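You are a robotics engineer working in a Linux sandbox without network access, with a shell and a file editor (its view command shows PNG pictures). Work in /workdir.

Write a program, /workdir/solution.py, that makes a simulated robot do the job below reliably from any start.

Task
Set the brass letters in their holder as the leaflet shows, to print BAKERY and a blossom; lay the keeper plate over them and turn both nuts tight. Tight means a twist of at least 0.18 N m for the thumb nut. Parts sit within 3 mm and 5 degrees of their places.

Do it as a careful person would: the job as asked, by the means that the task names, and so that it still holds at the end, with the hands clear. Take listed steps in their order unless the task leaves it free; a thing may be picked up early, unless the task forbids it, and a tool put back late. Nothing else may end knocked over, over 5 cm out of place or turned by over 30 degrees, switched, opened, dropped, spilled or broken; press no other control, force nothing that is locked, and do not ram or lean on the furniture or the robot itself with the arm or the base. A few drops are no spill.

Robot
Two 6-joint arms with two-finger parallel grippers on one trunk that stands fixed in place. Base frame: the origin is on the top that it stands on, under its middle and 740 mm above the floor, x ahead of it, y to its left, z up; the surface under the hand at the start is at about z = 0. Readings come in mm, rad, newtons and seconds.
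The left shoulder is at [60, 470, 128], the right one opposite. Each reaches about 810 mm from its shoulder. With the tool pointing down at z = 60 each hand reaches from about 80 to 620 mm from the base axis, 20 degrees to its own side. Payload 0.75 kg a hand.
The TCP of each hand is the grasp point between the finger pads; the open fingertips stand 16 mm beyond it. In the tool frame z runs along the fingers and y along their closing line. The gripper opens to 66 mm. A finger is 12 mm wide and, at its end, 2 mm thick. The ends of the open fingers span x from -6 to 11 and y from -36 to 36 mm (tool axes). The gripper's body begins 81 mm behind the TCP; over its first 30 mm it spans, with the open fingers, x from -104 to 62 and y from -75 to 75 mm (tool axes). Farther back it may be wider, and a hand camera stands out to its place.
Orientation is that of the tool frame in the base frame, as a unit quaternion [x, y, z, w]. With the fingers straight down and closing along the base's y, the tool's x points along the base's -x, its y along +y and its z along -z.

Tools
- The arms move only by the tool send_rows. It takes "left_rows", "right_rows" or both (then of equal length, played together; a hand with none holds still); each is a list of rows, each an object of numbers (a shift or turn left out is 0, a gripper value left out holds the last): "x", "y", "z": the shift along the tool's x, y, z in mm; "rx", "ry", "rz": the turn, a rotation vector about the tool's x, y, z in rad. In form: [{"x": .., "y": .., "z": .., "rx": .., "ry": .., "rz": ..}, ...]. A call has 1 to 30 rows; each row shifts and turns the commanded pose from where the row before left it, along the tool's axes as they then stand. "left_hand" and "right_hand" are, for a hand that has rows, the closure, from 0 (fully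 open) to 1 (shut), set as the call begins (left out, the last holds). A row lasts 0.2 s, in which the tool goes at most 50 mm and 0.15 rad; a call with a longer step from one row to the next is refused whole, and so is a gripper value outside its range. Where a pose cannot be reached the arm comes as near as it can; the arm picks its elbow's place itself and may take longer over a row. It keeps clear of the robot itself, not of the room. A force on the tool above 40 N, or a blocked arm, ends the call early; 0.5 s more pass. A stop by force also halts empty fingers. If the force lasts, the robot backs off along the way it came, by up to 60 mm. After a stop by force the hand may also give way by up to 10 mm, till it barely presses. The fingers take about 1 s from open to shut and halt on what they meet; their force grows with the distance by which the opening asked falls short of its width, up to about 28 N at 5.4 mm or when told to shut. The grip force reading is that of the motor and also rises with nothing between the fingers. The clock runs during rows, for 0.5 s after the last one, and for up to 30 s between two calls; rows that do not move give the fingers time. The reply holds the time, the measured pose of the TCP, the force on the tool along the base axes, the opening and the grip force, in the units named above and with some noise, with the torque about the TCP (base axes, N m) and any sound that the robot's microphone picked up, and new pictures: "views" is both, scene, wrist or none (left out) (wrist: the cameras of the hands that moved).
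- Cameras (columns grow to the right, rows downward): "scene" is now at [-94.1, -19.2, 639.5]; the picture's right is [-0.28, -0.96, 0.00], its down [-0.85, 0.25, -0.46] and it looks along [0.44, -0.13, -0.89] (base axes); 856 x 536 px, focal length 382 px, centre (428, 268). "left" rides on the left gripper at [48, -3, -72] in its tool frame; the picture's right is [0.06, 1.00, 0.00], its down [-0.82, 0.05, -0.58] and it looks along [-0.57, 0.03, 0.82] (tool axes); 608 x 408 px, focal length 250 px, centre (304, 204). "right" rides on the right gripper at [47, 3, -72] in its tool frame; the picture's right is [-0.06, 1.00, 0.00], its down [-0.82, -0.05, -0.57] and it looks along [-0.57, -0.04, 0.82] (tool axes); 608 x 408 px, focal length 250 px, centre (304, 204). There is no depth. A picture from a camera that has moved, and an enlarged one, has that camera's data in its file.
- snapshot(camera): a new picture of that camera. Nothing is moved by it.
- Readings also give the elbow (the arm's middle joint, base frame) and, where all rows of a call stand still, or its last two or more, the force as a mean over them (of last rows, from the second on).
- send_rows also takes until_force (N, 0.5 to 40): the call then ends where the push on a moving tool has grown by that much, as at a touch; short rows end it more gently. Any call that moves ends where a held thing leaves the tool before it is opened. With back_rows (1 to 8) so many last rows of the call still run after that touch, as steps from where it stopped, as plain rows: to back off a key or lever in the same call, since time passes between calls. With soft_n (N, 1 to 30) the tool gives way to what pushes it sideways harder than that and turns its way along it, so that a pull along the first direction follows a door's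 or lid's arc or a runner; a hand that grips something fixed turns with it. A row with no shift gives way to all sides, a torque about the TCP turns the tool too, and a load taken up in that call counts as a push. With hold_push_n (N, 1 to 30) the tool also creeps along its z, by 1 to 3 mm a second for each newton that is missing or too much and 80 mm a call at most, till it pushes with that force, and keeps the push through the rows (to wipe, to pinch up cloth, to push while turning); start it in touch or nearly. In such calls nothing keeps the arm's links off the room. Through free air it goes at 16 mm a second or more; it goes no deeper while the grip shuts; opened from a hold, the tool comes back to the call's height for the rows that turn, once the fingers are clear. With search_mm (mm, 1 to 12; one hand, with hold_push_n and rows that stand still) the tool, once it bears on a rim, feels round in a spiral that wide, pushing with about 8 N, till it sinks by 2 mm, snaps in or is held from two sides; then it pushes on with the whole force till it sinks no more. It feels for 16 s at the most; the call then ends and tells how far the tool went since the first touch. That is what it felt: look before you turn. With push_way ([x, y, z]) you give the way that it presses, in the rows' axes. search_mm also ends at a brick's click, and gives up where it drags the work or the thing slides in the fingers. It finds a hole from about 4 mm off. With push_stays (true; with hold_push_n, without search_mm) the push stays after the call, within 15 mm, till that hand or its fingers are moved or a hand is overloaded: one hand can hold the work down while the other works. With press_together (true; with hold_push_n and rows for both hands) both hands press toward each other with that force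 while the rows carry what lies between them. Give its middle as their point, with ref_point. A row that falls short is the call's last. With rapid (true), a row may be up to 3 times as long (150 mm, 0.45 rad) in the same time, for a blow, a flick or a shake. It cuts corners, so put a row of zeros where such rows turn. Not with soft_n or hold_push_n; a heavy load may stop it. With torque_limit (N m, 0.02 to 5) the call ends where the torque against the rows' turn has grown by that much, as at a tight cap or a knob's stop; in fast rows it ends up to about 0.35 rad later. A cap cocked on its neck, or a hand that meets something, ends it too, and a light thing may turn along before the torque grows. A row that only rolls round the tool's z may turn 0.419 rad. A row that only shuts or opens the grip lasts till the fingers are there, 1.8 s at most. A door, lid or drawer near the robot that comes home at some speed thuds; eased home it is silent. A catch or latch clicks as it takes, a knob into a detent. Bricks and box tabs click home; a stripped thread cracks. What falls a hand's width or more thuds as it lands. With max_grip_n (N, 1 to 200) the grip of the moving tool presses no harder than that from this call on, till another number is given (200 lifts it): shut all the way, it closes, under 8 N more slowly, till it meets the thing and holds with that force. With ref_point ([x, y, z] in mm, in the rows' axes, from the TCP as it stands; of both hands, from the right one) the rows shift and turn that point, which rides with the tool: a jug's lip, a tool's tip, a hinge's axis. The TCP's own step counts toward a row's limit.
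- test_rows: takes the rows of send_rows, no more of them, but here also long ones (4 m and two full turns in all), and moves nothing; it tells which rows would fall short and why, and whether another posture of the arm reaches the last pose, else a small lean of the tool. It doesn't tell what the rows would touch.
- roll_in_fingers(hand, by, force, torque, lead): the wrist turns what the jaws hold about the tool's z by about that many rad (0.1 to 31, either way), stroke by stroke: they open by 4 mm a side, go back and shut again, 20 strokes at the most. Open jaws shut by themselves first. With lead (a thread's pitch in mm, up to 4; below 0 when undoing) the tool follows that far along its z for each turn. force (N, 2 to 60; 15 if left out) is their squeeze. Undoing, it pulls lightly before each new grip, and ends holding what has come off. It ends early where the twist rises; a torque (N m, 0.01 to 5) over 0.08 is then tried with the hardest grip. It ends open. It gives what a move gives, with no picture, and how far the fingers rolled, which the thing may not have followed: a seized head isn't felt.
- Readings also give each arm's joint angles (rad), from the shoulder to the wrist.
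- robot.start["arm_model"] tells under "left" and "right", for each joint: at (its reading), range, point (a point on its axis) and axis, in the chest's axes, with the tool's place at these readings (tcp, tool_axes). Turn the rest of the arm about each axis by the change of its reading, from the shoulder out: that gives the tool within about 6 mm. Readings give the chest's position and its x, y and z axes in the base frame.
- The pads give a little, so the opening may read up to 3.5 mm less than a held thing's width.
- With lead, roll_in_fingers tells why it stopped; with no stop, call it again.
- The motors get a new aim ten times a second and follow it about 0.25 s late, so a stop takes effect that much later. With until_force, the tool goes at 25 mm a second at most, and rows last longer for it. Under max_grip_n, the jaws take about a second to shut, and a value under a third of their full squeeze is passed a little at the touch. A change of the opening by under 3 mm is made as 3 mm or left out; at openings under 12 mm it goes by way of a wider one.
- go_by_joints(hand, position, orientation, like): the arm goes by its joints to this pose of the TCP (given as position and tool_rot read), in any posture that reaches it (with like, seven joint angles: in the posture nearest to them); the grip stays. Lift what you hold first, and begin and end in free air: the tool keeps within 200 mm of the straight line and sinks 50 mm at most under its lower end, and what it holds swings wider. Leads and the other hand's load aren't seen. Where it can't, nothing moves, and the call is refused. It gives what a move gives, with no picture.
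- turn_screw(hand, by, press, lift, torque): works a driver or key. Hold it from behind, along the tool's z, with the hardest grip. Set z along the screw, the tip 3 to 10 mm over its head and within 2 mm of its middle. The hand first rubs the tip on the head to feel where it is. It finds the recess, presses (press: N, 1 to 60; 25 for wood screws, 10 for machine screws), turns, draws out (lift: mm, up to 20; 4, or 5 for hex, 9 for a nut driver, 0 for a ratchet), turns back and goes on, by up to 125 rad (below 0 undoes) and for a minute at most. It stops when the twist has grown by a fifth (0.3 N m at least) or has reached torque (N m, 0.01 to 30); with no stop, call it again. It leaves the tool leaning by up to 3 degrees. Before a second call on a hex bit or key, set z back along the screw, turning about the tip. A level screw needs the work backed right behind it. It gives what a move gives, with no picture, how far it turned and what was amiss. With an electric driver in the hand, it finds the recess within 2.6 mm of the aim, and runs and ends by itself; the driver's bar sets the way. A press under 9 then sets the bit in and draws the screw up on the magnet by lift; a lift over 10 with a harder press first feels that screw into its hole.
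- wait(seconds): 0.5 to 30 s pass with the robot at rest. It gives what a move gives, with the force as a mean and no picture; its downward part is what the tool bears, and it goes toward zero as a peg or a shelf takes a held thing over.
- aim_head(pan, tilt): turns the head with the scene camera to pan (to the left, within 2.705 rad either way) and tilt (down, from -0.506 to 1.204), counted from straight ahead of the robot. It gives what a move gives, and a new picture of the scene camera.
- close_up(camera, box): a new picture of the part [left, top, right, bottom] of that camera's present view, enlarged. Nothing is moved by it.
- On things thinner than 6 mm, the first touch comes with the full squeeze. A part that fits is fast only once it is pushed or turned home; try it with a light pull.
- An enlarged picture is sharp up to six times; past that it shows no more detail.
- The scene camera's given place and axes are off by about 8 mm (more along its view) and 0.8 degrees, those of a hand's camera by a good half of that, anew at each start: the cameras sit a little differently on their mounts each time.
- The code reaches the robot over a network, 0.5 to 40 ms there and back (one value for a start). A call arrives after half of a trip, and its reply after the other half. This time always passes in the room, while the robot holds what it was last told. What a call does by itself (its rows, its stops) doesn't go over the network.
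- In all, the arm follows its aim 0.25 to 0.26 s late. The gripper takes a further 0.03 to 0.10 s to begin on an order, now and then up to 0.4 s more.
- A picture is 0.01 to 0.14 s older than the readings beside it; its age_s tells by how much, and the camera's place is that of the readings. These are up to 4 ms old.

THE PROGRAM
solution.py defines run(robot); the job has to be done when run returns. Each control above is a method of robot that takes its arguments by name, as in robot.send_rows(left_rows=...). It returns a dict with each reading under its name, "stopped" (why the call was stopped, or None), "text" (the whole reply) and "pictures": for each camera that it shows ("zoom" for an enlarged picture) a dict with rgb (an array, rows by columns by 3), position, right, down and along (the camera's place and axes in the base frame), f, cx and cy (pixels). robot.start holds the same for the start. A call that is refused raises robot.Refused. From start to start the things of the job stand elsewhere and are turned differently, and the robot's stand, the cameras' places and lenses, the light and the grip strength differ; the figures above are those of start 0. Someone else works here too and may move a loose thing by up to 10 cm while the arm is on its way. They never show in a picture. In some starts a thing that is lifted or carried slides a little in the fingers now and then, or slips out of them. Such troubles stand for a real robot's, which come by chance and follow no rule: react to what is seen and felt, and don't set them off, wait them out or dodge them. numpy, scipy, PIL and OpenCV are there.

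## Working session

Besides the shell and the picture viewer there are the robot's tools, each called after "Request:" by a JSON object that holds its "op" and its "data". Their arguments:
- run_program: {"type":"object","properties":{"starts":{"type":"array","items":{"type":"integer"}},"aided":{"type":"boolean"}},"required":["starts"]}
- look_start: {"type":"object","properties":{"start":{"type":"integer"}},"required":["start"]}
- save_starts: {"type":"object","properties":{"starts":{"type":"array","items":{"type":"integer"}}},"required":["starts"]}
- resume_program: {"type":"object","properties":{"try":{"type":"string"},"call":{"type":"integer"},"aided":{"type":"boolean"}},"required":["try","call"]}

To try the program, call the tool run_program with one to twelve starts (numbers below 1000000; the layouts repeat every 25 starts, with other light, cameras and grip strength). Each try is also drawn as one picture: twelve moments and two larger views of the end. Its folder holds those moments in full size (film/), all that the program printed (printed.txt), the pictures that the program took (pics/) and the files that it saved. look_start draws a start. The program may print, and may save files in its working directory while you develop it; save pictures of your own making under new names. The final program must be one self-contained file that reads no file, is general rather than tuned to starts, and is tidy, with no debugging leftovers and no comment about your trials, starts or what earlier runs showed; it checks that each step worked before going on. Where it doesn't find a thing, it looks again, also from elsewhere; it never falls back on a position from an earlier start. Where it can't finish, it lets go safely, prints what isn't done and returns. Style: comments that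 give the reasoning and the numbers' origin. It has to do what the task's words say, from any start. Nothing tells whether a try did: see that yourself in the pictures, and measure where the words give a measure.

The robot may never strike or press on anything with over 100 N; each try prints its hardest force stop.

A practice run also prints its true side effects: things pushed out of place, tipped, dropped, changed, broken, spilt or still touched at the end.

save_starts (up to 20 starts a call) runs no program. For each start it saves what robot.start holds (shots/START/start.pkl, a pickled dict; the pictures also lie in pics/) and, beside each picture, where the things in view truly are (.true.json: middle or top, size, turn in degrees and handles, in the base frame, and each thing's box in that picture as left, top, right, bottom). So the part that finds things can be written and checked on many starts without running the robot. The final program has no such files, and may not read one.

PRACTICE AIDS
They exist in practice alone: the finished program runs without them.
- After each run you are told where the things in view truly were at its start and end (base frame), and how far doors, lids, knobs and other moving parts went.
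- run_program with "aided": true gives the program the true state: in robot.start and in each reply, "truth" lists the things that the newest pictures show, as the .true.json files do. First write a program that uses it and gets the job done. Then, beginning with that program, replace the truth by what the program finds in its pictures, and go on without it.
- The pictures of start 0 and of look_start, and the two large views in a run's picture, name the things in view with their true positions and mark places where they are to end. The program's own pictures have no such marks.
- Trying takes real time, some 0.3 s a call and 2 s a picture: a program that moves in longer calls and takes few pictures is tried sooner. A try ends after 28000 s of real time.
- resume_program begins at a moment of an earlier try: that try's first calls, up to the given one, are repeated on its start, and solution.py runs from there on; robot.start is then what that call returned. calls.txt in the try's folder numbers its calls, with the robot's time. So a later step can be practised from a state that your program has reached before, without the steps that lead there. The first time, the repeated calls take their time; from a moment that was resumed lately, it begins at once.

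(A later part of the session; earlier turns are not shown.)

```bash
cd /workdir; cat src/p0_head.py src/p1_geom.py src/p2_vision.py src/p3_parts.py
```

```text
"""Set BAKERY and a blossom in the type holder, lay the keeper on, tighten both nuts.

Between steps both hands are parked and the head camera surveys the table. The
next step is chosen from what it sees, so a part that was moved or lost is simply
fetched again. The arms' readings are millimetres and degrees off, so all fine
work is aimed with the hand's camera, which sees fingers, load and goal at once.
"""
import collections
import contextlib
import itertools

import cv2
import numpy as np
from scipy.spatial.transform import Rotation

# ---------------------------------------------------------------------------
# Poses: 4 x 4 matrices, lengths in mm, angles in rad
# ---------------------------------------------------------------------------

inv, norm = np.linalg.inv, np.linalg.norm
UP = np.array([0.0, 0.0, 1.0])


def pose(p=(0, 0, 0), R=np.eye(3)):
    T = np.eye(4)
    T[:3, :3], T[:3, 3] = R, p
    return T


def shift(x=0.0, y=0.0, z=0.0):
    return pose((x, y, z))


def turn(x=0.0, y=0.0, z=0.0):
    """The pure turn with this rotation vector."""
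    return pose(R=cv2.Rodrigues(np.array([x, y, z], float))[0])


def raised(T, by):
    return shift(z=by) @ T


def nudge(step):
    return shift(*step[:3]) @ turn(*step[3:])


def rotvec(T):
    return Rotation.from_matrix(np.array(T[:3, :3])).as_rotvec()


def carry(T, points):
    return np.asarray(points, float) @ T[:3, :3].T + T[:3, 3]


def heading(T):
    """The turn about the vertical, read off the y axis, which a lean leaves level."""
    return np.arctan2(-T[0, 1], T[1, 1])


def tilt(T):
    return np.arccos(np.clip(T[2, 2], -1, 1))


def wrap(angle):
    return (angle + np.pi) % (2 * np.pi) - np.pi


def blend(A, B, s):
    """The pose at the fraction s of the way from A to B."""
    T = A @ turn(*rotvec(inv(A) @ B) * s)
    T[:3, 3] += (B - A)[:3, 3] * s
    return T


def apart(A, B):
    """The level distance between two poses."""
    return norm((A - B)[:2, 3])


def oblong(a, b, z=0.0):
    """Corners of a rectangle with these half sides, clockwise from above."""
    return np.array([(-a, -b, z), (-a, b, z), (a, b, z), (a, -b, z)], float)


def oval(a, b, z=0.0, n=16):
    t = -np.arange(n) * 2 * np.pi / n
    return np.stack([a * np.cos(t), b * np.sin(t), np.full(n, z)], 1)


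# ---------------------------------------------------------------------------
# Seeing: outlines of known size are searched for and then fitted to edges
# ---------------------------------------------------------------------------

# Kinds of edge: weights on the slope of log(red, green, blue) that give a
# positive sum on the way out of the outline. Logs make it blind to exposure.
BRIGHT = (-0.2, -0.35, -0.45)   # polished glyph, or paper, on a darker ground
DARK = (0.2, 0.6, 0.2)          # black part on a lighter ground
BLUE_BLACK = (0.1, 0.9, -0.6)   # the keeper, told from its own shadow by colour
GREY_ON_WOOD = (0.8, 0.0, -0.8)  # by colour alone, so shadows don't count
GREY_ON_TABLE = (-0.8, 0.9, -0.3)
ANY = (0.0, 0.0, 0.0)           # facets that may be lighter or darker


class View:
    """A picture with its camera's pose T (x right, y down, z along)."""

    def __init__(self, picture, T=None):
        self.rgb = np.asarray(picture["rgb"])
        self.height, self.width = self.rgb.shape[:2]
        u, _, vt = np.linalg.svd(np.array([picture[k] for k in ("right", "down", "along")], float).T)
        self.T = pose(picture["position"], u @ vt) if T is None else T
        self.f = float(picture["f"])
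        self.centre = np.array([picture["cx"], picture["cy"]], float) - 0.5
        self.log = np.log(self.rgb.astype(np.float32) + 8)
        soft = cv2.GaussianBlur(self.rgb.astype(np.float32) + 8, (0, 0), 1.0)
        self.light = soft.mean(2)
        # Scaled so that a sharp edge reads about as its step in log brightness.
        self.slopes = [cv2.Sobel(soft, -1, *way) / soft * (2.5 / 8) for way in ((1, 0), (0, 1))]

    def project(self, points):
        q = (np.asarray(points, float) - self.T[:3, 3]) @ self.T[:3, :3]
        return self.centre + self.f * q[..., :2] / np.maximum(q[..., 2:], 1.0)

    def at_height(self, pixel, z):
        """Where a pixel's ray meets the level z."""
        ray = self.T[:3, :3] @ np.r_[(np.asarray(pixel) - self.centre) / self.f, 1]
        return self.T[:3, 3] + ray * (z - self.T[2, 3]) / ray[2]

    def shows(self, points, border=3):
        uv = self.project(points)
        return ((uv > border) & (uv < np.array([self.width, self.height]) - 1 - border)).all(-1)

    def flat(self, image, T, half, scale):
        """The image as seen square onto T's x-y plane, at scale px per mm; 0 outside."""
        x, y = (np.arange(-round(h * scale), round(h * scale) + 1) / scale for h in half)
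        grid = np.stack([*np.meshgrid(x, y), np.zeros((len(y), len(x)))], -1)
        uv = self.project(carry(T, grid)).astype(np.float32)
        return cv2.remap(image, uv[..., 0], uv[..., 1], cv2.INTER_LINEAR)

    def cover(self, bodies):
        """Mask of the pixels behind these convex bodies, with a small rim."""
        mask = np.zeros((self.height, self.width), np.uint8)
        for body in bodies:
            hull = cv2.convexHull(np.clip(self.project(body), -2e4, 2e4).astype(np.int32))
            cv2.fillConvexPoly(mask, hull, 1)
        return cv2.dilate(mask, np.ones((7, 7)))


def edge(corners, kind, step, facing=UP, closed=True):
    """Samples of a clockwise outline, one row each: place, direction, kind and
    the normal of the face that has to look at the camera for it to show."""
    corners = np.asarray(corners, float)
    rows = []
    for a, b in zip(corners, np.roll(corners, -1, 0) if closed else corners[1:]):
        n = max(1, round(norm(b - a) / step))
        rows += [[a + (b - a) * (k + 0.5) / n, (b - a) / norm(b - a), kind, facing] for k in range(n)]
    return np.array(rows, float)


def placed(T, edges):
    out = edges @ T[:3, :3].T
    out[:, 0] += T[:3, 3]
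    out[:, 2] = edges[:, 2]
    return out


def search(view, mark, T, reach, scale, angles):
    """Slide and turn a level outline of one kind within reach of the pose T.
    Returns the best pose and its mean agreement with the picture (1 at most)."""
    size = norm(mark[:, 0, :2], axis=1).max() + 2 / scale
    half = np.ceil((np.broadcast_to(reach, 2) + size) * scale) / scale
    plane = T @ shift(z=mark[0, 0, 2])
    image = view.log @ mark[0, 2].astype(np.float32)
    image = cv2.pyrDown(view.flat(image, plane, half, 2 * scale))
    slope = np.dstack([cv2.Sobel(image, -1, 1, 0), cv2.Sobel(image, -1, 0, 1)]) / 8
    # Every clear edge counts alike; soft shading (under 0.06 a pixel) hardly counts.
    slope /= np.sqrt((slope ** 2).sum(2, keepdims=True) + 0.06 ** 2)
    slope *= cv2.erode(view.flat(np.ones(view.rgb.shape[:2], np.uint8), plane, half, scale), np.ones((5, 5)))[..., None]
    r = int(size * scale)
    best = (-1.0, T)
    for angle in angles:
        spin = turn(z=angle)
        cells = np.round(carry(spin, mark[:, 0])[:, :2] * scale).astype(int) + r
        template = np.zeros((2 * r + 1, 2 * r + 1, 2), np.float32)
        np.add.at(template, (cells[:, 1], cells[:, 0]), carry(spin, np.cross(UP, mark[:, 1]))[:, :2])
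        _, score, _, at = cv2.minMaxLoc(cv2.matchTemplate(slope, template, cv2.TM_CCORR))
        if score > best[0]:
            best = (score, T @ shift(*((np.array(at) + r) / scale - half)) @ spin)
    return best[1], best[0] / len(mark)


def crossings(view, edges, T, reach, hidden):
    """For the samples that are in sight: the picture's edges along their normals."""
    E = placed(T, edges)
    ray = E[:, 0] - view.T[:3, 3]
    uv = view.project(E[:, 0])
    way = view.project(E[:, 0] + 0.05 * E[:, 1]) - uv
    normal = np.stack([way[:, 1], -way[:, 0]], 1) / (norm(way, axis=1)[:, None] + 1e-9)
    seen = view.shows(E[:, 0]) & (norm(way, axis=1) * norm(ray, axis=1) > 0.012 * view.f)
    seen &= (E[:, 3] * ray).sum(1) <= -0.12 * norm(ray, axis=1) * norm(E[:, 3], axis=1)
    if hidden is not None:
        seen[seen] = hidden[tuple(uv[seen, ::-1].astype(int).T)] == 0
    if seen.sum() < 12:
        return None
    uv, normal, kind = uv[seen], normal[seen], edges[seen, 2][:, None]
    steps = np.arange(-reach, reach + 0.1, 0.5)
    probe = (uv[:, None] + steps[:, None] * normal[:, None]).astype(np.float32)
    gx, gy, light = (cv2.remap(g, probe[..., 0], probe[..., 1], cv2.INTER_CUBIC) for g in (*view.slopes, view.light))
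    nx, ny = normal.T[..., None, None]
    across, along = (np.where(kind.any(2), (g * kind).sum(2), np.sqrt((g ** 2).mean(2)))
                     for g in (gx * nx + gy * ny, gy * nx - gx * ny))
    # The place comes from the plain slope: that of the log would make bright things too large.
    a, b, c = ((across * light)[:, k:k + len(steps) - 2] for k in range(3))
    across, along = across[:, 1:-1], along[:, 1:-1]
    peak = (b > a) & (b >= c) & (across > 0.02)
    at = steps[1:-1] + peak * 0.25 * (a - c) / np.minimum(a - 2 * b + c, -1e-9)
    strength = peak * across ** 2 / (across ** 2 + 0.1 ** 2 + 4 * along ** 2)
    return edges[seen, 0], uv, normal, at, strength


def fit(view, edges, T, spread, slack, hidden=None, prior=None):
    """Refine the pose T, which may be off by slack mm. spread: how far the truth
    may lie from the prior pose, for three shifts and three turns in its own axes.
    Returns the pose and the share of the samples in sight that lie on an edge."""
    prior = T if prior is None else prior
    stiffness = np.diag(1 / np.array(spread, float) ** 2)
    sigma = max(1.0, slack * view.f / np.median(norm(carry(T, edges[:, 0]) - view.T[:3, 3], axis=1)))
    while True:
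        found = crossings(view, edges, T, np.ceil(2.5 * sigma + 1), hidden)
        if found is None:
            return T, 0.0
        points, uv, normal, at, strength = found
        J = np.stack([((view.project(carry(T @ nudge(1e-4 * e), points)) - uv) * normal).sum(1) * 1e4
                      for e in np.eye(6)], 1)
        off = inv(prior) @ T
        pull = stiffness @ np.r_[off[:3, 3], rotvec(off)]
        step = np.zeros(6)
        for _ in range(4):
            likely = strength * np.exp(-0.5 * ((at - (J @ step)[:, None]) / sigma) ** 2)
            pick = np.arange(len(at)), likely.argmax(1)
            JW = J.T * likely[pick] / (2 * sigma) ** 2
            step = np.linalg.solve(JW @ J + stiffness, JW @ at[pick] - pull)
        T = T @ nudge(step)
        if sigma <= 0.7:
            hits = (strength * (np.abs(at - (J @ step)[:, None]) < 1.3)).max(1) > 0.25
            return T, float(hits.mean())
        sigma = max(0.7, sigma * 0.65)


# ---------------------------------------------------------------------------
# The parts, measured from enlarged pictures. Origins: middle of the underside;
# of the holder, the middle of its top. A set block has the holder's axes.
# ---------------------------------------------------------------------------

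# Block width, and the glyph's outlines as seen from above (x right, y up).
GLYPHS = {
    "B": (18.0, "-6.76,-5.78 -7.3,-4.61 -7.5,-3.33 -7.4,-2.01 -6.76,-0.78 -6.03,-0.2 -5.14,0.2 -3.58,0.59 "
          "-5.29,1.76 -6.12,3.04 -6.27,4.31 -6.17,5.24 -5.63,6.42 -4.61,7.2 -2.84,7.74 0,7.84 "
          "7.45,7.84 7.45,6.86 5.49,6.47 5.49,-6.47 7.45,-6.86 7.45,-7.84 -1.76,-7.84 -3.87,-7.5 "
          "-5.59,-6.81 ; -2.5,-6.03 -1.37,-6.42 1.67,-6.42 1.67,-0.24 -1.47,-0.24 -2.94,-1.03 "
          "-3.48,-2.5 -3.43,-4.07 -3.14,-5.19 ; -1.47,1.62 -0.49,1.27 1.67,1.27 1.67,6.42 "
          "-0.78,6.42 -1.57,6.03 -2.06,5.39 -2.3,3.92 -2.01,2.21"),
    "A": (19.85, "-8.38,-7.84 -8.38,-6.86 -7.2,-6.52 -1.71,7.84 1.71,7.84 7.2,-6.52 8.38,-6.86 8.38,-7.84 "
          "3.58,-7.84 3.58,-6.86 5.54,-6.52 4.12,-2.65 -1.67,-2.65 -3.14,-6.52 -1.42,-6.86 "
          "-1.42,-7.84 ; -1.23,-1.27 3.63,-1.27 1.18,5.34"),
    "K": (21.2, "-9.02,-7.84 -9.02,-6.86 -7.5,-6.47 -0.73,2.11 -5.83,6.47 -7.74,6.86 -7.74,7.84 "
          "-2.25,7.84 -2.25,6.86 -3.53,6.52 3.28,0.49 3.28,6.47 1.27,6.86 1.27,7.84 9.02,7.84 "
          "9.02,6.86 7.06,6.47 7.06,-6.47 9.02,-6.86 9.02,-7.84 1.08,-7.84 1.08,-6.86 3.28,-6.47 "
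          "3.28,-1.52 2.01,-0.39 -3.77,-7.84"),
    "E": (17.45, "-7.06,-7.84 -7.2,-3.23 -5.93,-3.23 -5.24,-6.22 1.42,-6.37 1.42,-0.59 -2.5,-0.59 "
          "-2.89,-2.35 -4.12,-2.35 -4.12,2.65 -2.89,2.65 -2.5,0.93 1.42,0.93 1.42,6.42 -4.56,6.32 "
          "-5,3.72 -6.17,3.72 -6.17,7.84 7.2,7.84 7.2,6.86 5.24,6.47 5.24,-6.47 7.2,-6.86 7.2,-7.84"),
    "R": (20.1, "8.38,-7.84 0.73,-7.84 0.73,-6.86 2.74,-6.47 2.74,-1.27 0.93,-1.27 -3.43,-7.84 "
          "-8.57,-7.84 -8.57,-6.86 -6.86,-6.47 -2.84,-0.98 -4.8,0.2 -5.63,1.76 -5.83,2.99 "
          "-5.78,4.46 -5.39,5.54 -4.66,6.42 -3.23,7.25 -0.78,7.84 8.57,7.84 8.57,6.86 6.62,6.47 "
          "6.62,-6.47 8.38,-6.86 ; -0.88,0.49 0.29,0.2 2.74,0.2 2.74,6.42 0.59,6.42 -0.39,6.27 "
          "-1.32,5.83 -1.76,5.24 -2.01,4.41 -2.06,2.69 -1.71,1.32"),
    "Y": (19.7, "-4.56,-7.84 -4.56,-6.86 -2.06,-6.47 -2.06,-1.76 -6.57,6.52 -8.33,6.86 -8.33,7.84 "
          "-2.79,7.84 -2.79,6.86 -4.66,6.52 -1.27,0.29 2.16,6.52 0.15,6.86 0.15,7.84 8.33,7.84 "
          "8.33,6.86 6.52,6.52 1.81,-1.76 1.81,-6.47 4.31,-6.86 4.31,-7.84"),
    "P": (16.7, "-1.62,-7.84 -1.62,-6.86 0.98,-6.47 0.98,-1.81 -2.89,-1.62 -4.46,-1.13 -5.59,-0.34 "
          "-6.37,0.73 -6.81,2.3 -6.81,4.02 -6.32,5.68 -5,6.96 -2.84,7.69 -0.69,7.84 6.81,7.84 "
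          "6.81,6.86 4.8,6.47 4.8,-6.47 6.62,-6.86 6.62,-7.84 ; 0.98,-0.34 0.98,6.42 -0.54,6.42 "
          "-1.67,6.08 -2.35,5.54 -2.74,4.66 -2.89,2.55 -2.6,1.03 -1.91,0.2 -1.08,-0.2"),
    "F": (16.4, "-1.86,-7.84 -1.86,-6.86 0.88,-6.47 0.88,-0.98 -3.04,-0.98 -3.43,-2.74 -4.66,-2.74 "
          "-4.66,2.25 -3.43,2.25 -3.04,0.54 0.88,0.54 0.88,6.42 -5.05,6.32 -5.49,3.72 -6.66,3.72 "
          "-6.66,7.84 6.66,7.84 6.66,6.86 4.7,6.47 4.7,-6.47 6.66,-6.86 6.66,-7.84"),
}
FOOT, BODY = 14.0, 10.6                 # half lengths of a block's foot and body
FOOT_TOP, FACE, RELIEF = 7.2, 21.0, 23.0  # heights of foot, body and glyph
HOLDER_TOP = 21.0                       # above the table
POCKET, DEPTH = (68.95, 14.55), 7.3      # half sides, inside a chamfer of 1 mm
STUD, STUD_TOP = 102.65, 13.1            # the M6 studs stand at x = +-STUD
PLATE, WINDOW, THICK = (117.6, 24.0), (70.0, 11.8), 5.0  # the keeper
REST_TOP = 14.0                         # the keeper waits on a wooden rest
NUT_RADIUS, NUT_TOP = 13.05, 10.5


class Part:
    """half: half sides; grip: half widths along x and y where fingers take it;
    mark: the outline to search for; edges: all that is fitted."""

    def __init__(self, name, half, top, grip, mark, more=()):
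        self.name, self.half, self.top, self.grip, self.mark = name, half, top, grip, mark
        self.edges = np.concatenate([mark, *more])
        self.body = np.r_[oblong(*half), oblong(*half, top)]
        self.round, self.period = False, 360  # it is the same after a turn by so many degrees
        self.spread = [6, 6, 6, 0.05, 0.05, 0.05]  # of a fit in a hand's picture
        self.solids = [self.body]       # convex pieces that hide what lies behind


def make_block(name, width, loops):
    w = width / 2
    more = [edge(oblong(w, BODY, FACE), ANY, 0.7)]
    for s in (1, -1):
        end, ledge = (0, s, 0), (0, s, 0.3)
        lines = [([(-w, s * y, z), (w, s * y, z)], facing)
                 for y, z, facing in ((FOOT, 0, end), (FOOT, FOOT_TOP, ledge), (BODY, FOOT_TOP, end))]
        lines.append(([(s * w, -FOOT, 0), (s * w, FOOT, 0)], (s, 0, 0)))
        for x in (w, -w):
            a, b, c, d = ((x, s * y, z) for y, z in ((FOOT, 0), (FOOT, FOOT_TOP), (BODY, FOOT_TOP), (BODY, FACE)))
            lines += [([a, b, c, d], (x, 0, 0)), ([a, b], end), ([c, d], end)]
        more += [edge(line, ANY, 0.7, facing, closed=False) for line, facing in lines]
    mark = np.concatenate([edge(loop, BRIGHT, 0.5) for loop in loops])
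    part = Part(name, (w, FOOT), RELIEF, (w, BODY), mark, more)
    part.solids = [np.r_[oblong(w, y), oblong(w, y, z)] for y, z in ((FOOT, FOOT_TOP), (BODY, RELIEF))]
    return part


def make_holder():
    a, b = POCKET
    more = [edge(oblong(a + 1, b + 1), ANY, 1.0)]
    for z, rise in ((-1, 0.5), (-DEPTH, 0)):
        corners = oblong(a, b, z)
        for k, inward in enumerate(((1, 0), (0, -1), (-1, 0), (0, 1))):
            more.append(edge(corners[[k, (k + 1) % 4]], ANY, 1.0, (*inward, rise), closed=False))
    more += [edge(oval(2.05, 2.05, STUD_TOP) + (x, 0, 0), ANY, 0.5) for x in (STUD, -STUD)]
    # Its room is that of the wooden jig round it.
    return Part("holder", (140, 38), 0, None, edge(oblong(PLATE[0], 26.2), GREY_ON_WOOD, 1.5), more)


def make_keeper():
    mark = np.r_[edge(oblong(*PLATE, THICK), BLUE_BLACK, 1.5), edge(oblong(*WINDOW, THICK)[::-1], BLUE_BLACK, 1.5)]
    part = Part("keeper", PLATE, THICK, PLATE, mark)
    # Its walls are black too: where one faces the camera, the outline is that wall's lower edge.
    upper, lower = mark.copy(), placed(shift(z=-THICK), mark)
    wall = np.cross(UP, mark[:, 1])
    upper[:, 3], lower[:, 3] = 0.15 * UP - wall, 0.15 * UP + wall
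    holes = [edge(oval(4.05, 4.05, THICK) + (x, 0, 0), ANY, 0.7) for x in (STUD, -STUD)]
    part.edges = np.concatenate([upper, lower, *holes])
    part.spread[3] = 1e-4               # so narrow that its roll doesn't show
    rail, end = oblong(PLATE[0], (PLATE[1] - WINDOW[1]) / 2), oblong((PLATE[0] - WINDOW[0]) / 2, PLATE[1])
    part.solids = [np.r_[piece, piece + (0, 0, THICK)] + s * (np.array([*PLATE, 0]) - piece.max(0))
                   for piece in (rail, end) for s in (1, -1)]
    return part


def make_nut(kind):
    mark = np.r_[edge(oval(NUT_RADIUS, NUT_RADIUS, NUT_TOP, 24), kind, 1.1),
                 edge(oval(3.3, 3.3, NUT_TOP)[::-1], kind, 0.6)]
    part = Part("nut", (13, 13), NUT_TOP, (13, 13), mark)
    part.edges[:, 2] = ANY              # its polished top may mirror the black hand
    part.round, part.period, part.solids = True, 15, [np.r_[oval(13, 13), oval(13, 13, NUT_TOP)]]
    part.spread = [6, 6, 6, 0.02, 0.02, 1e-4]
    return part


BLOCKS = {name: make_block(name, width, [[[*map(float, p.split(",")), RELIEF] for p in loop.split()]
                                         for loop in text.split(";")])
          for name, (width, text) in GLYPHS.items()}
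BLOCKS["blossom"] = make_block("blossom", 20.2, [oval(1.69, 1.69, RELIEF)] + [
    carry(turn(z=k * np.pi / 3) @ shift(5.47), oval(3.04, 2.04, RELIEF)) for k in range(6)])
BLOCKS["blossom"].period = 180
HOLDER, KEEPER = make_holder(), make_keeper()
NUT, SET_NUT = make_nut(GREY_ON_TABLE), make_nut(BRIGHT)  # on the table, and on the black keeper
STUD_TIP = np.r_[edge(oval(2.05, 2.05, STUD_TOP), ANY, 0.3), edge(oval(3, 3, STUD_TOP - 0.95), ANY, 0.3)]

# The leaflet sets the type mirrored: seen from the robot the glyphs stand
# upright and run from B on the right (the holder's +x) to the blossom on the left.
LINE = [BLOCKS[name] for name in ("B", "A", "K", "E", "R", "Y", "blossom")]
```

```bash
cd /workdir; cat dev/debug.py; cat brief.py; cat ov.py; cat build.sh; ls runs | tail -12
```

```text
# ===== dev-only instrumentation =====
import sys, time, traceback, pickle
np.set_printoptions(precision=1, suppress=True, linewidth=220)
_LOG = open("log.txt", "w"); _J = {}; _RAW = True; _N = [0, 0]
def log(*a):
    j = _J.get("j"); print(f"[{_N[1]} t{j.link.readings['t']:.0f}]" if j else "", *a, file=_LOG); _LOG.flush()
def fmt(T): return f"{T[:3,3]} r{np.degrees(rotvec(T))}"
def ypr(T): return f"{T[:3,3]} h{np.degrees(heading(T)):.1f} tilt{np.degrees(np.cross(UP,T[:3,2]))[:2]}"
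_fit = fit
def fit(view, edges, T, spread, slack, hidden=None, prior=None):
    R, q = _fit(view, edges, T, spread, slack, hidden, prior)
    who = sys._getframe(1).f_code.co_name
    if who not in ("<genexpr>", "calibrate", "identify", "inspect_holder", "find_keeper"):
        _N[0] += 1
        k = 2; im = cv2.resize(view.rgb[..., ::-1], None, fx=k, fy=k, interpolation=cv2.INTER_CUBIC)
        c = crossings(view, edges, R, 2, hidden)
        if c is not None:
            for (u, v), ok in zip(c[1], (c[4] * (np.abs(c[3]) < 1.3)).max(1) > 0.25):
                cv2.circle(im, (int((u + .5) * k), int((v + .5) * k)), 1, (255, 0, 0) if ok else (0, 0, 255), -1)
        cv2.putText(im, f"{_N[0]} {who} q{q:.2f}", (5, 25), 0, 0.9, (255, 255, 255), 2)
        cv2.imwrite(f"f{_N[0]:03d}.jpg", im, [1, 80])
        pickle.dump((dict(rgb=cv2.imencode(".png", view.rgb)[1], position=view.T[:3, 3], right=view.T[:3, 0], down=view.T[:3, 1], along=view.T[:3, 2], f=view.f, cx=view.centre[0] + .5, cy=view.centre[1] + .5), edges.astype(np.float32), T, spread, slack, None if hidden is None else cv2.imencode(".png", hidden)[1], who), open(f"f{_N[0]:03d}.pkl", "wb")) if _RAW else None
        log(f"  fit{_N[0]} {who} q{q:.2f} d {fmt(inv(T) @ R)}")
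    return R, q
_search = search
def search(view, mark, T, reach, scale, angles):
    R, s = _search(view, mark, T, reach, scale, angles)
    who = sys._getframe(1).f_code.co_name
    if who not in ("<listcomp>", "identify", "calibrate", "inspect_holder", "find_keeper"): log(f"  search {who} s{s:.2f} d {fmt(inv(T) @ R)}")
    return R, s
def _wrap(cls, name, after=None, before=None):
    f = getattr(cls, name)
    def g(self, *a, **k):
        if before: before(self, *a, **k)
        r = f(self, *a, **k)
        if after: after(self, r, *a, **k)
        return r
    setattr(cls, name, g)
def _count(s, r, name, **k):
    _N[1] += 1
    if name not in ("test_rows", "close_up", "aim_head", "send_rows", "snapshot", "wait") or r.get("stopped") or "sound" in r["text"] or "heard" in r["text"] or "out of reach" in r["text"] or k.keys() & {"search_mm", "hold_push_n"}:
        log("  reply", name, {a: b for a, b in k.items() if "rows" not in a}, "|", " ".join(l for l in r["text"].split("\n") if not l.startswith(("left_", "right_", "chest", "head", "t:")))[:500])
_wrap(Link, "call", _count)
def _F(s): return np.array(s.link.readings[s.side + "_ft_force"])
_wrap(Arm, "settle", lambda s, r, T: log(f" settle {s.side} {T[:3,3]} err {(s.tool-T)[:3,3]} r{np.degrees(rotvec(s.tool@inv(T)))} lead {s.lead[:3]} F{_F(s)}"))
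_wrap(Arm, "move", lambda s, r, p, *a: log(f" move {s.side} {p[-1][:3,3]} err {(s.tool-p[-1])[:3,3]} r{np.degrees(rotvec(s.tool@inv(p[-1])))} F{_F(s)}"))
_wrap(Arm, "set_opening", lambda s, r, w: log(f" opening {w:.1f} -> {s.opening} f{s.link.readings[s.side+'_finger_force']}"))
_wrap(Arm, "calibrate", lambda s, r: log(f"calibrate {s.side} q{r} {s.mount[:3,3]}"))
_wrap(Arm, "level", lambda s, r, T, *a: log(f"  level {ypr(r)} bias {np.degrees(rotvec(s.bias))}" + (f" load {fmt(inv(r)@s.tool@s.grip)}" if s.load else "")))
_wrap(Job, "check_grip", lambda s, r, arm, *a, **k: log(f"  grip {fmt(DOWN@arm.grip)} w{arm.opening}"))
_wrap(Job, "pick", before=lambda s, arm, part, T, hold: log(f"PICK {arm.side} {part.name} {ypr(T)} hold {fmt(hold@DOWN)}"))
_wrap(Job, "put_down", before=lambda s, arm, T, *a: log(f"PUT {arm.side} {ypr(T)}"))
_wrap(Arm, "roll", lambda s, r, a, st, t=None, about=0: log(f"NUT tw{t:.2f}{'+' if r else '-'}" if about else f"  roll {a:.2f} {r} {s.tool[:3,3]} M{np.array(s.link.readings[s.side+'_torque'])*100}"))
_wrap(Arm, "reaches", lambda s, r, g, l, p: None if r else log(f"  noreach {s.side} {ypr(g@DOWN)} {p} {s.link.readings['text'][-110:]}"))
_wrap(Job, "observe", lambda s, r, arm, h, first=False, down=False: log(f"DOWN {(inv(r)@arm.tool@arm.grip)[:3,3] - slot(s.scene.seated, arm.load)[:3,3]}") if down and arm.load is not KEEPER and (inv(r)@arm.tool@arm.grip)[2,3] < 2 else log(f"DOWN {np.r_[(inv(r)@arm.tool@arm.grip)[:3,3], np.degrees(rotvec(inv(r)@arm.tool@arm.grip))]}") if arm.load is KEEPER and (inv(r)@arm.tool@arm.grip)[2,3] < 15.5 else None)

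def _sv(s, r, *a):
    log(f"SURVEY holder {ypr(s.holder)} keeper {None if s.keeper is None else ypr(s.keeper)} cov {s.covered} nuts {[(inv(s.holder)@T)[:3,3] for T in s.nuts.values()]} leaflet {ypr(s.leaflet)}")
    log("   seated", " ".join(f"{p.name[:2]}:{T[0,3]-slot(s.seated[:i],p)[0,3]:.2f},{T[1,3]:.1f},{np.degrees(heading(T)):.1f}" for i, (p, T) in enumerate(s.seated)))
    log("   loose", " ".join(f"{t.part.name[:3] if t.part else '?'}:{t.T[0,3]:.0f},{t.T[1,3]:.0f},{np.degrees(heading(t.T)):.0f}" for t in s.loose))
_wrap(Scene, "survey", _sv)
_tinit = Trouble.__init__
def _ti(s, *a): log("TROUBLE", *a); _tinit(s, *a)
Trouble.__init__ = _ti
def run(robot):
    j = _J["j"] = Job(robot); t0 = time.process_time()
    try: j.run()
    except SystemExit: pass
    except Exception: traceback.print_exc(file=sys.stdout); traceback.print_exc(file=_LOG)
    log("END cpu", time.process_time() - t0)
_wrap(Job, "catches", lambda s, r, arm, h, tip: log(f"NUT catch {r}"))
_wrap(Job, "sight_stud", lambda s, r, arm, h, x: log(f"NUT tip {r[:3,3]}"))
import sys,glob,re
for d in sorted(glob.glob(f'runs/{sys.argv[1]}*')):
    L=open(d+'/log.txt').read().split('\n'); out=[]; last=''; n=0; seated=''; qs=[]
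    for l in L:
        m=re.match(r'\[(\d+) t(\d+)\] *(.*)',l)
        if not m:
            if l: out.append(l)
            continue
        c,t,x=m.groups()
        if x.startswith('PICK'): w=x.split(); out.append(f'|{c} {w[1][0].upper()}:{w[2][:3]}'); n=0
        elif x.startswith('settle'): n+=1
        elif x.startswith('PUT'): out.append('put')
        elif x.startswith('opening 0'): out.append(f's{n}'); n=0
        elif x.startswith('level') and 'load' in x: last=x.split('load')[1]
        elif x.startswith('DOWN'): out.append(f's{n}'+re.sub(r'\s+',' ',x[4:]).replace('[ ','[')); n=0
        elif x.startswith('TROUBLE') or x.startswith('reply') and '-r' in sys.argv: out.append(f'<<{c} {x[:150]}>>')
        elif x.startswith('NUT'): out.append(x)
        elif x.startswith('seated'): seated=x
        elif x.startswith('END'): out.append(f'END t{t} c{c} {x[4:12]}')
    print(d[5:],' '.join(out)); 
    if '-s' in sys.argv: print('  ',seated)
import sys,glob
from PIL import Image
d=sorted(glob.glob(f'runs/{sys.argv[1]}*'))[-1]
box=None
ns=sys.argv[2:]
crop=(0,0,1216,816)
if ',' in ns[0]: crop=tuple(map(int,ns[0].split(','))); ns=ns[1:]
ims=[Image.open(f'{d}/f{int(n):03d}.jpg').crop(crop) for n in ns]
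w,h=ims[0].size; cols=min(len(ims),max(2,1300//w)); rows=-(-len(ims)//cols); k=min(1,1400/(cols*w))
im=Image.new('RGB',(w*cols,h*rows))
for i,x in enumerate(ims): im.paste(x,((i%cols)*w,(i//cols)*h))
im.resize((int(im.width*k),int(im.height*k)),Image.LANCZOS).save('pics/a.png')
#!/bin/bash
# ./build.sh [dev]
cd /workdir
python3 - "$@" <<'PY'
import glob,sys
parts=[open(f).read().strip('\n') for f in sorted(glob.glob('src/p*.py'))]
s=parts[0]+'\n\n'+'\n\n\n'.join(parts[1:])+'\n'
for a in sys.argv[1:]: s+=open('dev/debug.py' if a=='dev' else a).read()
open('solution.py','w').write(s)
compile(s,'solution.py','exec'); print(len(s.split('\n')),'lines')
PY
023_start12
024_start12
025_start5
026_start5
027_start5
028_start5
029_start12
029_start15
029_start2
029_start3
029_start4
029_start7
```

```bash
cd /workdir; python3 brief.py 029 | cut -c1-2200
```

```text
029_start12 |29 L:B s2 put |59 R:B s2 s5 [-1. -0.5 0.4] |96 R:A s2 s2 [-0.5 -0.5 0.6] |128 L:K s2 put |159 R:K s2 s3 [-1. -0.3 0.3] |193 L:E s2 put |222 R:E s2 s2 [-0.4 -0.4 0.2] |251 R:R s2 s2 [-0.2 -0.4 0.5] |294 L:Y s3 <<305 TROUBLE the left arm didn't get there: out of reach>> <<306 TROUBLE the left arm didn't get there: out of reach>> <<307 TROUBLE the left arm didn't get there: out of reach>> <<308 TROUBLE the left arm didn't get there: out of reach>> <<309 TROUBLE the left arm didn't get there: out of reach>> <<310 TROUBLE the left arm didn't get there: out of reach>> <<311 TROUBLE the left arm didn't get there: out of reach>> <<312 TROUBLE the left arm didn't get there: out of reach>> <<313 TROUBLE the left arm didn't get there: out of reach>> <<314 TROUBLE the left arm didn't get there: out of reach>> <<315 TROUBLE the left arm didn't get there: out of reach>> END t422 c315 cpu 54.7
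029_start15 |27 L:B s4 put |60 R:B s2 s4 [-0.4 -0.2 0.2] |96 R:A s2 put |125 R:A s2 s2 [-0.6 -0.3 0.1] |157 L:K s4 put |191 R:K s2 s2 [0.3 -0.4 0.7] |221 R:E s2 s2 [-0.1 -0.5 0.3] |250 R:R s2 s2 [-0.3 0.2 0.1] |282 L:Y s2 put |310 R:Y s2 s2 [-0.2 -0.4 0.1] |341 R:blo s2 s2 [0. -0.5 0.3] |368 R:kee s2 s2 [-0.6 -0.7 4.2 0.3 1.1 -0.1] |401 R:nut s2 NUT tip [103.9   0.3  13.1] NUT catch False NUT catch False <<463 TROUBLE the hand's camera doesn't make out the holder>> put <<483 TROUBLE the B is not in sight>> <<487 TROUBLE the B is not in sight>> <<490 TROUBLE the B is not in sight>> <<496 TROUBLE the B is not in sight>> <<500 TROUBLE the B is not in sight>> <<505 TROUBLE the B is not in sight>> <<508 TROUBLE the B is not in sight>> <<512 TROUBLE the B is not in sight>> END t709 c512 cpu 82.8
029_start2 |29 L:B s2 put |58 R:B s3 s2 [-1.2 -0.4 0.3] |92 R:A s3 put |122 R:A s2 s4 [-1. -0.4 0.3] |157 L:K s3 put |186 R:K s2 s2 [-1.1 -0.3 0.2] |216 L:E s2 put |245 R:E <<249 TROUBLE the E is not where it was>> |260 L:E s2 put |290 R:E s2 s2 [-0.4 -0.4 0.3] |319 R:R s2 s2 [-1. -0.3 -0. ] |348 R:Y s3 s2 [-0.2 -0.4 0.1] |378 R:blo s2 s2 [-2.3 -1.4 7.2] s1 [-2.7 0.1 7.1] s1 [-2.4 0.3 6.8] s4 [0.1 -0.5 5.7] <<418 TROUBLE the blossom doesn't go home>> put |438 R:blo s2 s3 [-0.8 -0.5 5.6] s2 [-0.6 -0.5 5.5] s1 [-0.2 -0.3 -0.2] |480 R:kee s2 s3 [-0.1 -0.4 6. 0. 1. -0.2] |516 R:nut s2 NUT tip [103.9   0.5  13.1] NUT catch False <<563 TROUBLE the hand's camera doesn't make out the holder>> put <<567 TROUBLE the right arm didn't get there: stopped in row 17 (right hand): the held thing left the tool; the commanded pose is now the measured one>> <<574 TROUBLE the B is not in sight>> <<578 TROUBLE the B is not in sight>> <<582 TROUBLE the B is not in sight>> <<585 TROUBLE the B is not in sight>>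 <<589 TROUBLE the B is not in sight>> <<593 TROUBLE the B is not in sight>> <<598 TROUBLE the B is not in sight>> <<602 TROUBLE the B is not in sight>> END t840 c602 cpu 91.7
029_start3 |28 L:B <<32 TROUBLE the B is not where it was>> |43 L:B s2 put |71 R:B s3 s3 [-0.7 -0.4 0.2] |106 R:A s2 s2 [-0.3 -0.5 0.5] |137 L:K s2 put |168 R:K <<176 TROUBLE the fingers didn't get down beside the K>> |187 R:K s2 s2 [-0.6 -0.3 0.1] |217 L:E s2 put |245 R:E s2 s2 [-0.3 -0.4 0.4] |274 R:R s2 s3 [-0.1 -0.4 0.4] |305 L:Y s2 put |333 R:Y s2 <<345 TROUBLE the right arm didn't get there: stopped in row 5 (right hand): the held thing left the tool; the commanded pose is now the measured one>> <<355 TROUBLE the Y is not in sight>> <<361 TROUBLE the Y is not in sight>> <<365 TROUBLE the Y is not in sight>> <<369 TROUBLE the Y is not in sight>> <<372 TROUBLE the Y is not in sight>> <<376 TROUBLE the Y is not in sight>> <<381 TROUBLE the Y is not in sight>> <<385 TROUBLE the Y is not in sight>> END t554 c385 cpu 71.6
029_start4 |29 L:B s2 put |58 R:B s3 s4 [-0.1 0.4 0.2] |94 R:A s2 s2 [-0.5 -0.4 0.2] |124 L:K s4 put |157 R:K s2 s6 [-0.1 0.1 0.5] |196 L:E s2 put |228 R:E s2 s2 [-0.2 -0.5 0.2] |256 R:R s2 s4 [-0.2 -0.3 1.1] |291 L:Y s2 put |320 R:Y s4 s2 [-0.2 -0.3 0. ] |352 R:blo s3 s2 [0.1 -0.3 0.2] |382 R:kee s3 s2 [0.6 -0.1 12.7 0.3 0.2 -0. ] s1 [-0.9 -0.2 13.2 0.2 1.5 0.4] s5 [-0.7 0.2 12.8 -0.1 0.3 -0. ] s3 [-0.6 0.3 12.7 0. 0.4 0. ] s3 [0.1 -0.8 12.9 0.1 0.2 -0. ] s1 [-1. -0.5 12.7 -0. -0.4 -0.1] <<464 TROUBLE the keeper doesn't go home>> put |477 R:kee s4 s2 [-1.5 -0.3 8.7 -0. -4.7 -0. ] s0 [-0.4 -0.6 3.9 -0. -2.4 0. ] |518 R:nut s2 NUT tip [103.9  -0.1  13.1] NUT catch True s8 s0 s0 s2 s0 s0 s2 s3 NUT tw0.29+ |646 L:nut s2 put |677 R:nut s2 NUT tip [-101.8    0.1   13.1] NUT catch False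 NUT catch False <<730 TROUBLE the right arm didn't get there: stopped in row 8 (right hand): the held thing left the tool; the commanded pose is now the measured one>> <<746 TROUBLE the fingers didn't get down beside the nut>> s16 s0 s2 s2 s0 s2 s3 s3 s0 s0 s2 NUT tw0.29- s2 NUT tw0.25+ s4 s2 NUT tw0.29+ END t1457 c933 cpu 91.7
029_start7 |29 L:B s2 put |58 R:B s2 s3 [-1. -0.4 0. ] |92 R:A s2 put |122 R:A s2 s4 [-0.9 -0.4 0.3] |157 L:K s2 put |187 R:K s4 s2 [-0.5 -0.4 0.5] |223 L:E s2 put |252 R:E s3 s2 [-0.3 -0.4 0.1] |285 R:R s2 put |316 R:R s2 s4 [0.2 -0.4 0.1] |350 L:Y s2 put |382 R:Y s2 s2 [-0.8 -0.3 0.1] |410 R:blo s2 s3 [0.4 -0.1 0.4] |440 R:kee s2 s4 [-1.4 -0.1 4.6 -0. -0.8 -0.4] |481 R:nut s2 put |511 R:nut s2 NUT tip [103.8   0.4  13.1] NUT catch False NUT catch False <<566 TROUBLE the nut has tilted in the fingers>> put <<570 TROUBLE the right arm didn't get there: stopped in row 1 (right hand): the held thing left the tool; the commanded pose is now the measured one>> <<575 TROUBLE the B is not in sight>> <<579 TROUBLE the B is not in sight>> <<583 TROUBLE the B is not in sight>> <<587 TROUBLE the B is not in sight>> <<592 TROUBLE the B is not in sight>> <<596 TROUBLE the B is not in sight>> <<600 TROUBLE the B is not in sight>> <<604 TROUBLE the B is not in sight>> END t860 c604 cpu 95.0
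```

```bash
cd /workdir; awk -F'[][ ]' '$2>=418 && $2<=470' runs/029_start15/log.txt | cut -c1-190
```

```text
[418 t617] NUT tip [103.9   0.3  13.1]
[419 t619]  settle right [ 111.6 -162.8   57.1] err [-0.   0.1 -0.3] r[ 0.1 -0.2  0.2] lead [-4.9  1.2 -0.3] F[1.3 0.1 1.5]
[420 t619]   fit101 check_grip q0.97 d [-0.1  0.  -0.1] r[0.1 0.2 0. ]
[420 t619]   grip [  1.3   0.1 -19. ] r[-0.2  0.  -0.1] w24.8
[420 t619]   fit102 sight_holder q0.87 d [0.6 0.5 0.9] r[-0.   0.  -0.3]
[420 t619]   level [111.5 -60.5  22.9] h-90.0 tilt[0. 0.] bias [ 0.9  1.6 -2.5] load [103.5   0.3  15. ] r[0.3 0.2 0.5]
[421 t621]  settle right [ 111.7 -163.4   57.9] err [-0.1  0.5  0.5] r[ 0.2  0.2 -0.1] lead [-4.9  0.7 -0.9] F[-0.1  0.2  1.3]
[422 t621]   fit103 check_grip q0.97 d [-0.1  0.  -0.1] r[0.  0.1 0. ]
[422 t621]   grip [  1.3   0.1 -19. ] r[-0.2  0.2 -0.1] w24.8
[422 t621]   fit104 sight_holder q0.88 d [-0.1  0.   0. ] r[-0.   0.  -0.1]
[422 t621]   level [111.5 -60.4  22.9] h-90.0 tilt[0. 0.] bias [ 0.9  1.6 -2.5] load [103.7   0.2  16.5] r[-0.2  0.3 -0. ]
[423 t623]  settle right [ 111.6 -163.4   58. ] err [-0.5  0.9  0.3] r[0.1 0.  0.2] lead [-4.4  0.2 -0.8] F[ 0.9 -0.4  1.1]
[424 t623]   fit105 check_grip q0.99 d [-0. -0. -0.] r[-0.   0.1  0. ]
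[424 t623]   grip [  1.3   0.1 -19. ] r[-0.2  0.2 -0.1] w24.8
[424 t623]   fit106 sight_holder q0.88 d [ 0.  -0.1 -0. ] r[-0.   0.   0.1]
[424 t623]   level [111.5 -60.5  22.8] h-90.0 tilt[0. 0.] bias [ 0.9  1.6 -2.6] load [103.3  -0.3  16.4] r[-0.   0.2  0.1]
[425 t625]  settle right [ 111.7 -163.4   58. ] err [ 0.4 -1.2  0.8] r[ 0.1  0.1 -0.2] lead [-5.1  2.  -1.5] F[1.  0.7 2. ]
[426 t625]   fit107 check_grip q0.96 d [-0.  0. -0.] r[-0.   0.1  0. ]
[426 t625]   grip [  1.2   0.1 -19.1] r[-0.3  0.3 -0.1] w24.8
[426 t625]   fit108 sight_holder q0.88 d [0.3 0.1 0.2] r[-0.  0.  0.]
[426 t625]   level [111.7 -60.7  23. ] h-90.0 tilt[0. 0.] bias [ 0.9  1.6 -2.6] load [105.2   0.5  16.7] r[-0.2  0.2 -0.3]
[427 t627]  settle right [ 111.8 -163.7   58.2] err [ 1.5 -0.5 -0.7] r[-0.1  0.1 -0.2] lead [-6.3  1.5 -0.2] F[0.6 0.6 1.8]
[428 t627]   fit109 check_grip q0.97 d [-0.  0. -0.] r[-0.  0.  0.]
[428 t627]   grip [  1.2   0.1 -19.1] r[-0.3  0.3 -0.1] w24.8
[428 t627]   fit110 sight_holder q0.88 d [-0.2  0.1 -0.2] r[-0.  0.  0.]
[428 t627]   level [111.8 -60.5  22.8] h-90.0 tilt[0. 0.] bias [ 0.9  1.6 -2.6] load [105.1   1.6  15.7] r[-0.1 -0.1 -0.2]
[429 t629]  settle right [ 111.9 -163.5   57.9] err [ 0.6 -0.2 -1.2] r[-0.3 -0.1  0.2] lead [-5.7  1.3  0.4] F[ 0.  -0.3  2.8]
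[430 t629]   fit111 check_grip q0.99 d [ 0. -0.  0.] r[-0. -0.  0.]
[430 t629]   grip [  1.2   0.1 -19.1] r[-0.3  0.3 -0.1] w24.8
[430 t629]   fit112 sight_holder q0.88 d [ 0.1 -0.1  0.1] r[-0.  0.  0.]
[430 t629]   level [111.7 -60.6  22.9] h-90.0 tilt[0. 0.] bias [ 0.9  1.6 -2.6] load [104.6   1.   14.8] r[ 0.1 -0.3  0.1]
[431 t631]  settle right [ 111.8 -163.6   58. ] err [-0.6  0.4 -0.8] r[-0.4  0.2  0.1] lead [-4.8  0.9  0.3] F[0.4 1.1 1.8]
[432 t631]   fit113 check_grip q0.97 d [-0.  0. -0.] r[0. 0. 0.]
[432 t631]   grip [  1.2   0.1 -19.1] r[-0.3  0.3 -0.1] w24.8
[432 t631]   fit114 sight_holder q0.88 d [ 0.2 -0.1 -0.2] r[-0.  0. -0.]
[432 t631]   level [111.5 -60.8  22.6] h-90.0 tilt[0. 0.] bias [ 0.9  1.6 -2.5] load [103.9  -0.2  15.5] r[-0.2 -0.4  0.1]
[433 t633]  settle right [ 111.7 -163.8   57.8] err [-0.1  0.1 -1. ] r[-0.1 -0.1  0.2] lead [-5.4  1.3  0.7] F[-0.5  0.8  1. ]
[434 t633]   fit115 check_grip q0.97 d [0. 0. 0.] r[ 0. -0.  0.]
[434 t633]   grip [  1.2   0.1 -19.1] r[-0.3  0.3 -0.1] w24.8
[434 t633]   fit116 sight_holder q0.88 d [-0.  -0.1  0. ] r[-0.  0.  0.]
[434 t633]   level [111.5 -60.8  22.6] h-90.0 tilt[0. 0.] bias [ 0.8  1.6 -2.6] load [104.3   0.3  15.1] r[ 0.1 -0.2  0.1]
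[435 t634]  move right [ 111.7 -163.8   52.1] err [0.1 1.  0.8] r[-0.1 -0.2  0.1] F[2.1 1.5 2.2]
[437 t637]   fit117 check_grip q0.94 d [-0.  -0.   0.3] r[-0.4  0.1 -0. ]
[437 t637]   grip [  1.2   0.  -18.8] r[-0.7  0.4 -0.1] w24.8
[437 t637]   fit118 sight_holder q1.00 d [-0.9  0.5 -3.5] r[-0.   0.   0.3]
[437 t637]   level [112.6 -59.9  19.1] h-90.0 tilt[0. 0.] bias [ 0.8  1.6 -2.9] load [104.   -1.4  14.2] r[ -0.9  -0.8 -62. ]
[439 t638]   fit119 check_grip q0.90 d [-0.  -0.1 -0. ] r[-0.2  0.2 -0. ]
[439 t638]   grip [  1.2  -0.  -18.8] r[-0.9  0.5 -0.1] w24.8
[439 t638]   fit120 sight_holder q0.99 d [-0.3  1.1 -3. ] r[-0.  0.  0.]
[439 t638]   level [112.6 -60.4  19.6] h-90.0 tilt[0. 0.] bias [ 0.8  1.5 -3. ] load [104.   -1.4  14.3] r[ -0.8  -0.9 -62.2]
[440 t640] NUT catch False
[441 t643]  settle right [ 111.6 -163.8   57.5] err [ 0.1 -2.5  2.6] r[-0.3  0.  -0.3] lead [-5.6  3.8 -2.3] F[-0.9 -4.2 11. ]
[442 t643]   fit121 check_grip q0.96 d [ 0.6 -0.1 -0.6] r[-1.  -0.6  0. ]
[442 t643]   grip [  1.8  -0.1 -19.4] r[-1.9 -0.1 -0.1] w24.8
[442 t643]   fit122 sight_holder q0.74 d [3.  0.4 4.9] r[-0.  -0.  -0.1]
[442 t643]   level [111.7 -63.8  27.7] h-90.0 tilt[-0.  0.] bias [ 0.8  1.5 -2.9] load [104.6   0.2  13.1] r[-1.  -0.9 -0.2]
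[443 t644]  move right [ 111.5 -166.4   57.4] err [-0.3  1.2  0.8] r[ 0.  -0.   0.5] F[ 0.4 -2.  13.6]
[445 t647]   fit123 check_grip q0.92 d [ 1.9 -0.1  3.9] r[ 0.5 -0.5 -0. ]
[445 t647]   grip [  3.6  -0.  -15.5] r[-1.4 -0.6 -0.1] w24.4
[445 t647]   fit124 sight_holder q1.00 d [ 1.3 -0.1 -1.6] r[-0.   0.   0.6]
[445 t647]   level [112.6 -65.   26.1] h-90.0 tilt[0. 0.] bias [ 0.8  1.5 -3.4] load [103.4  -1.2  14.5] r[ -0.   -1.3 -61.6]
[450 t651]   fit125 check_grip q0.91 d [ 0.3 -0.   0.4] r[ 0.2 -0.2  0. ]
[450 t651]   grip [  3.9  -0.  -15.1] r[-1.2 -0.8 -0.1] w24.4
[450 t651]   fit126 sight_holder q1.00 d [2.2 0.7 1.7] r[ 0. -0.  0.]
[450 t651]   level [112.4 -65.9  29.4] h-90.0 tilt[-0. -0.] bias [ 0.9  1.5 -3.4] load [103.3  -1.5  15.3] r[  0.3  -2.8 -62.3]
[451 t652] NUT catch False
[452 t655]  settle right [ 111.8 -165.6   58.9] err [-0.4  1.  -0. ] r[ 0.4 -0.1  0.1] lead [-5.   0.9 -0.2] F[ 0.4 -1.3  8.5]
[453 t655]   fit127 check_grip q0.95 d [-0.9  0.1 -1.9] r[ 1.1 -1.  -0. ]
[453 t655]   grip [  3.1   0.  -17. ] r[-0.1 -1.8 -0.1] w24.4
[453 t655]   fit128 sight_holder q0.67 d [3.4 0.8 1.7] r[-0.  -0.  -0.7]
[453 t655]   level [111.3 -67.2  29.4] h-90.0 tilt[-0.  0.] bias [ 0.9  1.5 -2.7] load [100.1   0.5  12.5] r[ 1.2 -0.6  0.8]
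[454 t657]  settle right [ 111.6 -170.2   62.5] err [-1.5  0.5 -0.8] r[ 0.3  0.  -0.1] lead [-3.7  1.3  0.5] F[0.  1.2 1.7]
[455 t657]   fit129 check_grip q0.99 d [0.5 0.1 0.5] r[ 0.5 -0.9 -0. ]
[455 t657]   grip [  3.6   0.1 -16.4] r[ 0.5 -2.7 -0.1] w24.4
[455 t657]   fit130 sight_holder q0.80 d [-1.5  0.2 -3.4] r[-0.   0.  -0.2]
[455 t657]   level [111.1 -65.7  25.9] h-90.0 tilt[0. 0.] bias [ 0.9  1.5 -2.5] load [106.9  -0.9  19.2] r[ 0.5 -0.6  0.1]
[456 t660]  settle right [ 111.4 -168.5   58.6] err [-0.6  0.6  1.8] r[ 0.   0.1 -0. ] lead [-4.3  1.3 -2.1] F[-0.1 -1.  10.7]
[457 t660]   fit131 check_grip q0.96 d [ 0.3  0.  -1.1] r[-0.1 -0.6  0. ]
[457 t660]   grip [  3.9   0.1 -17.6] r[ 0.3 -3.3 -0.1] w24.4
[457 t660]   fit132 sight_holder q0.78 d [ 0.1 -0.2 -0.1] r[-0.  -0.  -0.4]
[457 t660]   level [110.3 -65.8  25.8] h-90.0 tilt[-0.  0.] bias [ 0.9  1.5 -2.2] load [105.1   0.5  16.8] r[-0.2 -0.6  0.3]
[458 t662]  settle right [ 110.6 -168.5   59.7] err [0.5 1.3 0.3] r[ 0.2 -0.1 -0.2] lead [-5.2  0.5 -1.3] F[ 1.8 -0.7 10.5]
[459 t662]   fit133 check_grip q0.95 d [-0.2 -0.  -0.3] r[-0.1 -0.6  0. ]
[459 t662]   grip [  3.7   0.1 -17.9] r[ 0.2 -3.9 -0.1] w24.4
[459 t662]   fit134 sight_holder q0.76 d [-0.6 -0.7 -0.7] r[-0.   0.   0.3]
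[459 t662]   level [110.1 -65.3  25.1] h-90.0 tilt[0. 0.] bias [ 0.9  1.5 -2.4] load [104.5   1.   16.8] r[-0.  -0.4 -0.5]
[460 t664]  settle right [ 110.4 -168.3   59.3] err [ 0.9 -0.5 -1.2] r[-0.2  0.2  0. ] lead [-5.5  1.5  0.4] F[1.7 1.3 5.3]
[461 t664]   fit135 check_grip q0.97 d [ 1.2 -0.   0.4] r[-0.3 -0.8  0. ]
[461 t664]   grip [  4.9   0.1 -17.4] r[-0.1 -4.7 -0.1] w24.4
[461 t664]   fit136 sight_holder q0.76 d [-1.1 -0.4 -0.2] r[-0.  -0.   0.1]
[461 t664]   level [109.9 -64.1  24.9] h-90.0 tilt[-0.  0.] bias [ 0.9  1.5 -2.6] load [108.4   1.4  15.5] r[-0.5 -0.9 -0.1]
[462 t666]  settle right [ 110.1 -166.2   58.7] err [-0.8 -0.3  1.6] r[0.1 0.  0.3] lead [-3.9  1.4 -2.2] F[ 0.2 -2.8  9.3]
[463 t666]   fit137 check_grip q0.99 d [-0.2  0.  -0.3] r[ 0.3 -1.1 -0. ]
[463 t666]   grip [  4.7   0.1 -17.7] r[ 0.2 -5.7 -0.1] w24.4
[463 t666]   fit138 sight_holder q0.38 d [1.2 0.7 4.4] r[-0.  -0.   0.2]
[463 t666] TROUBLE the hand's camera doesn't make out the holder
[464 t667]  move right [ 109.3 -166.5   95.3] err [ -0.9  -6.1 -12.9] r[-2.   0.3  0.1] F[-0.2 -0.4 -3.8]
[466 t667] PUT right [ 225. -165.    0.] h-90.0 tilt[0. 0.]
[467 t672]  move right [ 228.8 -161.    59.7] err [-2.   1.4 -1.1] r[-0.3 -0.1  0.5] F[-0.1  1.6  2. ]
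[468 t674]  settle right [ 228.8 -161.    33.7] err [ 0.5  0.4 -1.8] r[-0.2  0.  -0.3] lead [-4.4  1.1 -0.4] F[0.6 0.6 2.5]
[469 t674]  move right [ 228.8 -161.    27.7] err [-0.6 -0.3  0.2] r[-0.1  0.1  0.2] F[0.1 0.2 1.6]
[470 t675]  move right [ 228.8 -161.    24.7] err [-0.4  0.2  0.3] r[ 0.  -0.1  0.5] F[1.4 0.8 3.2]
```

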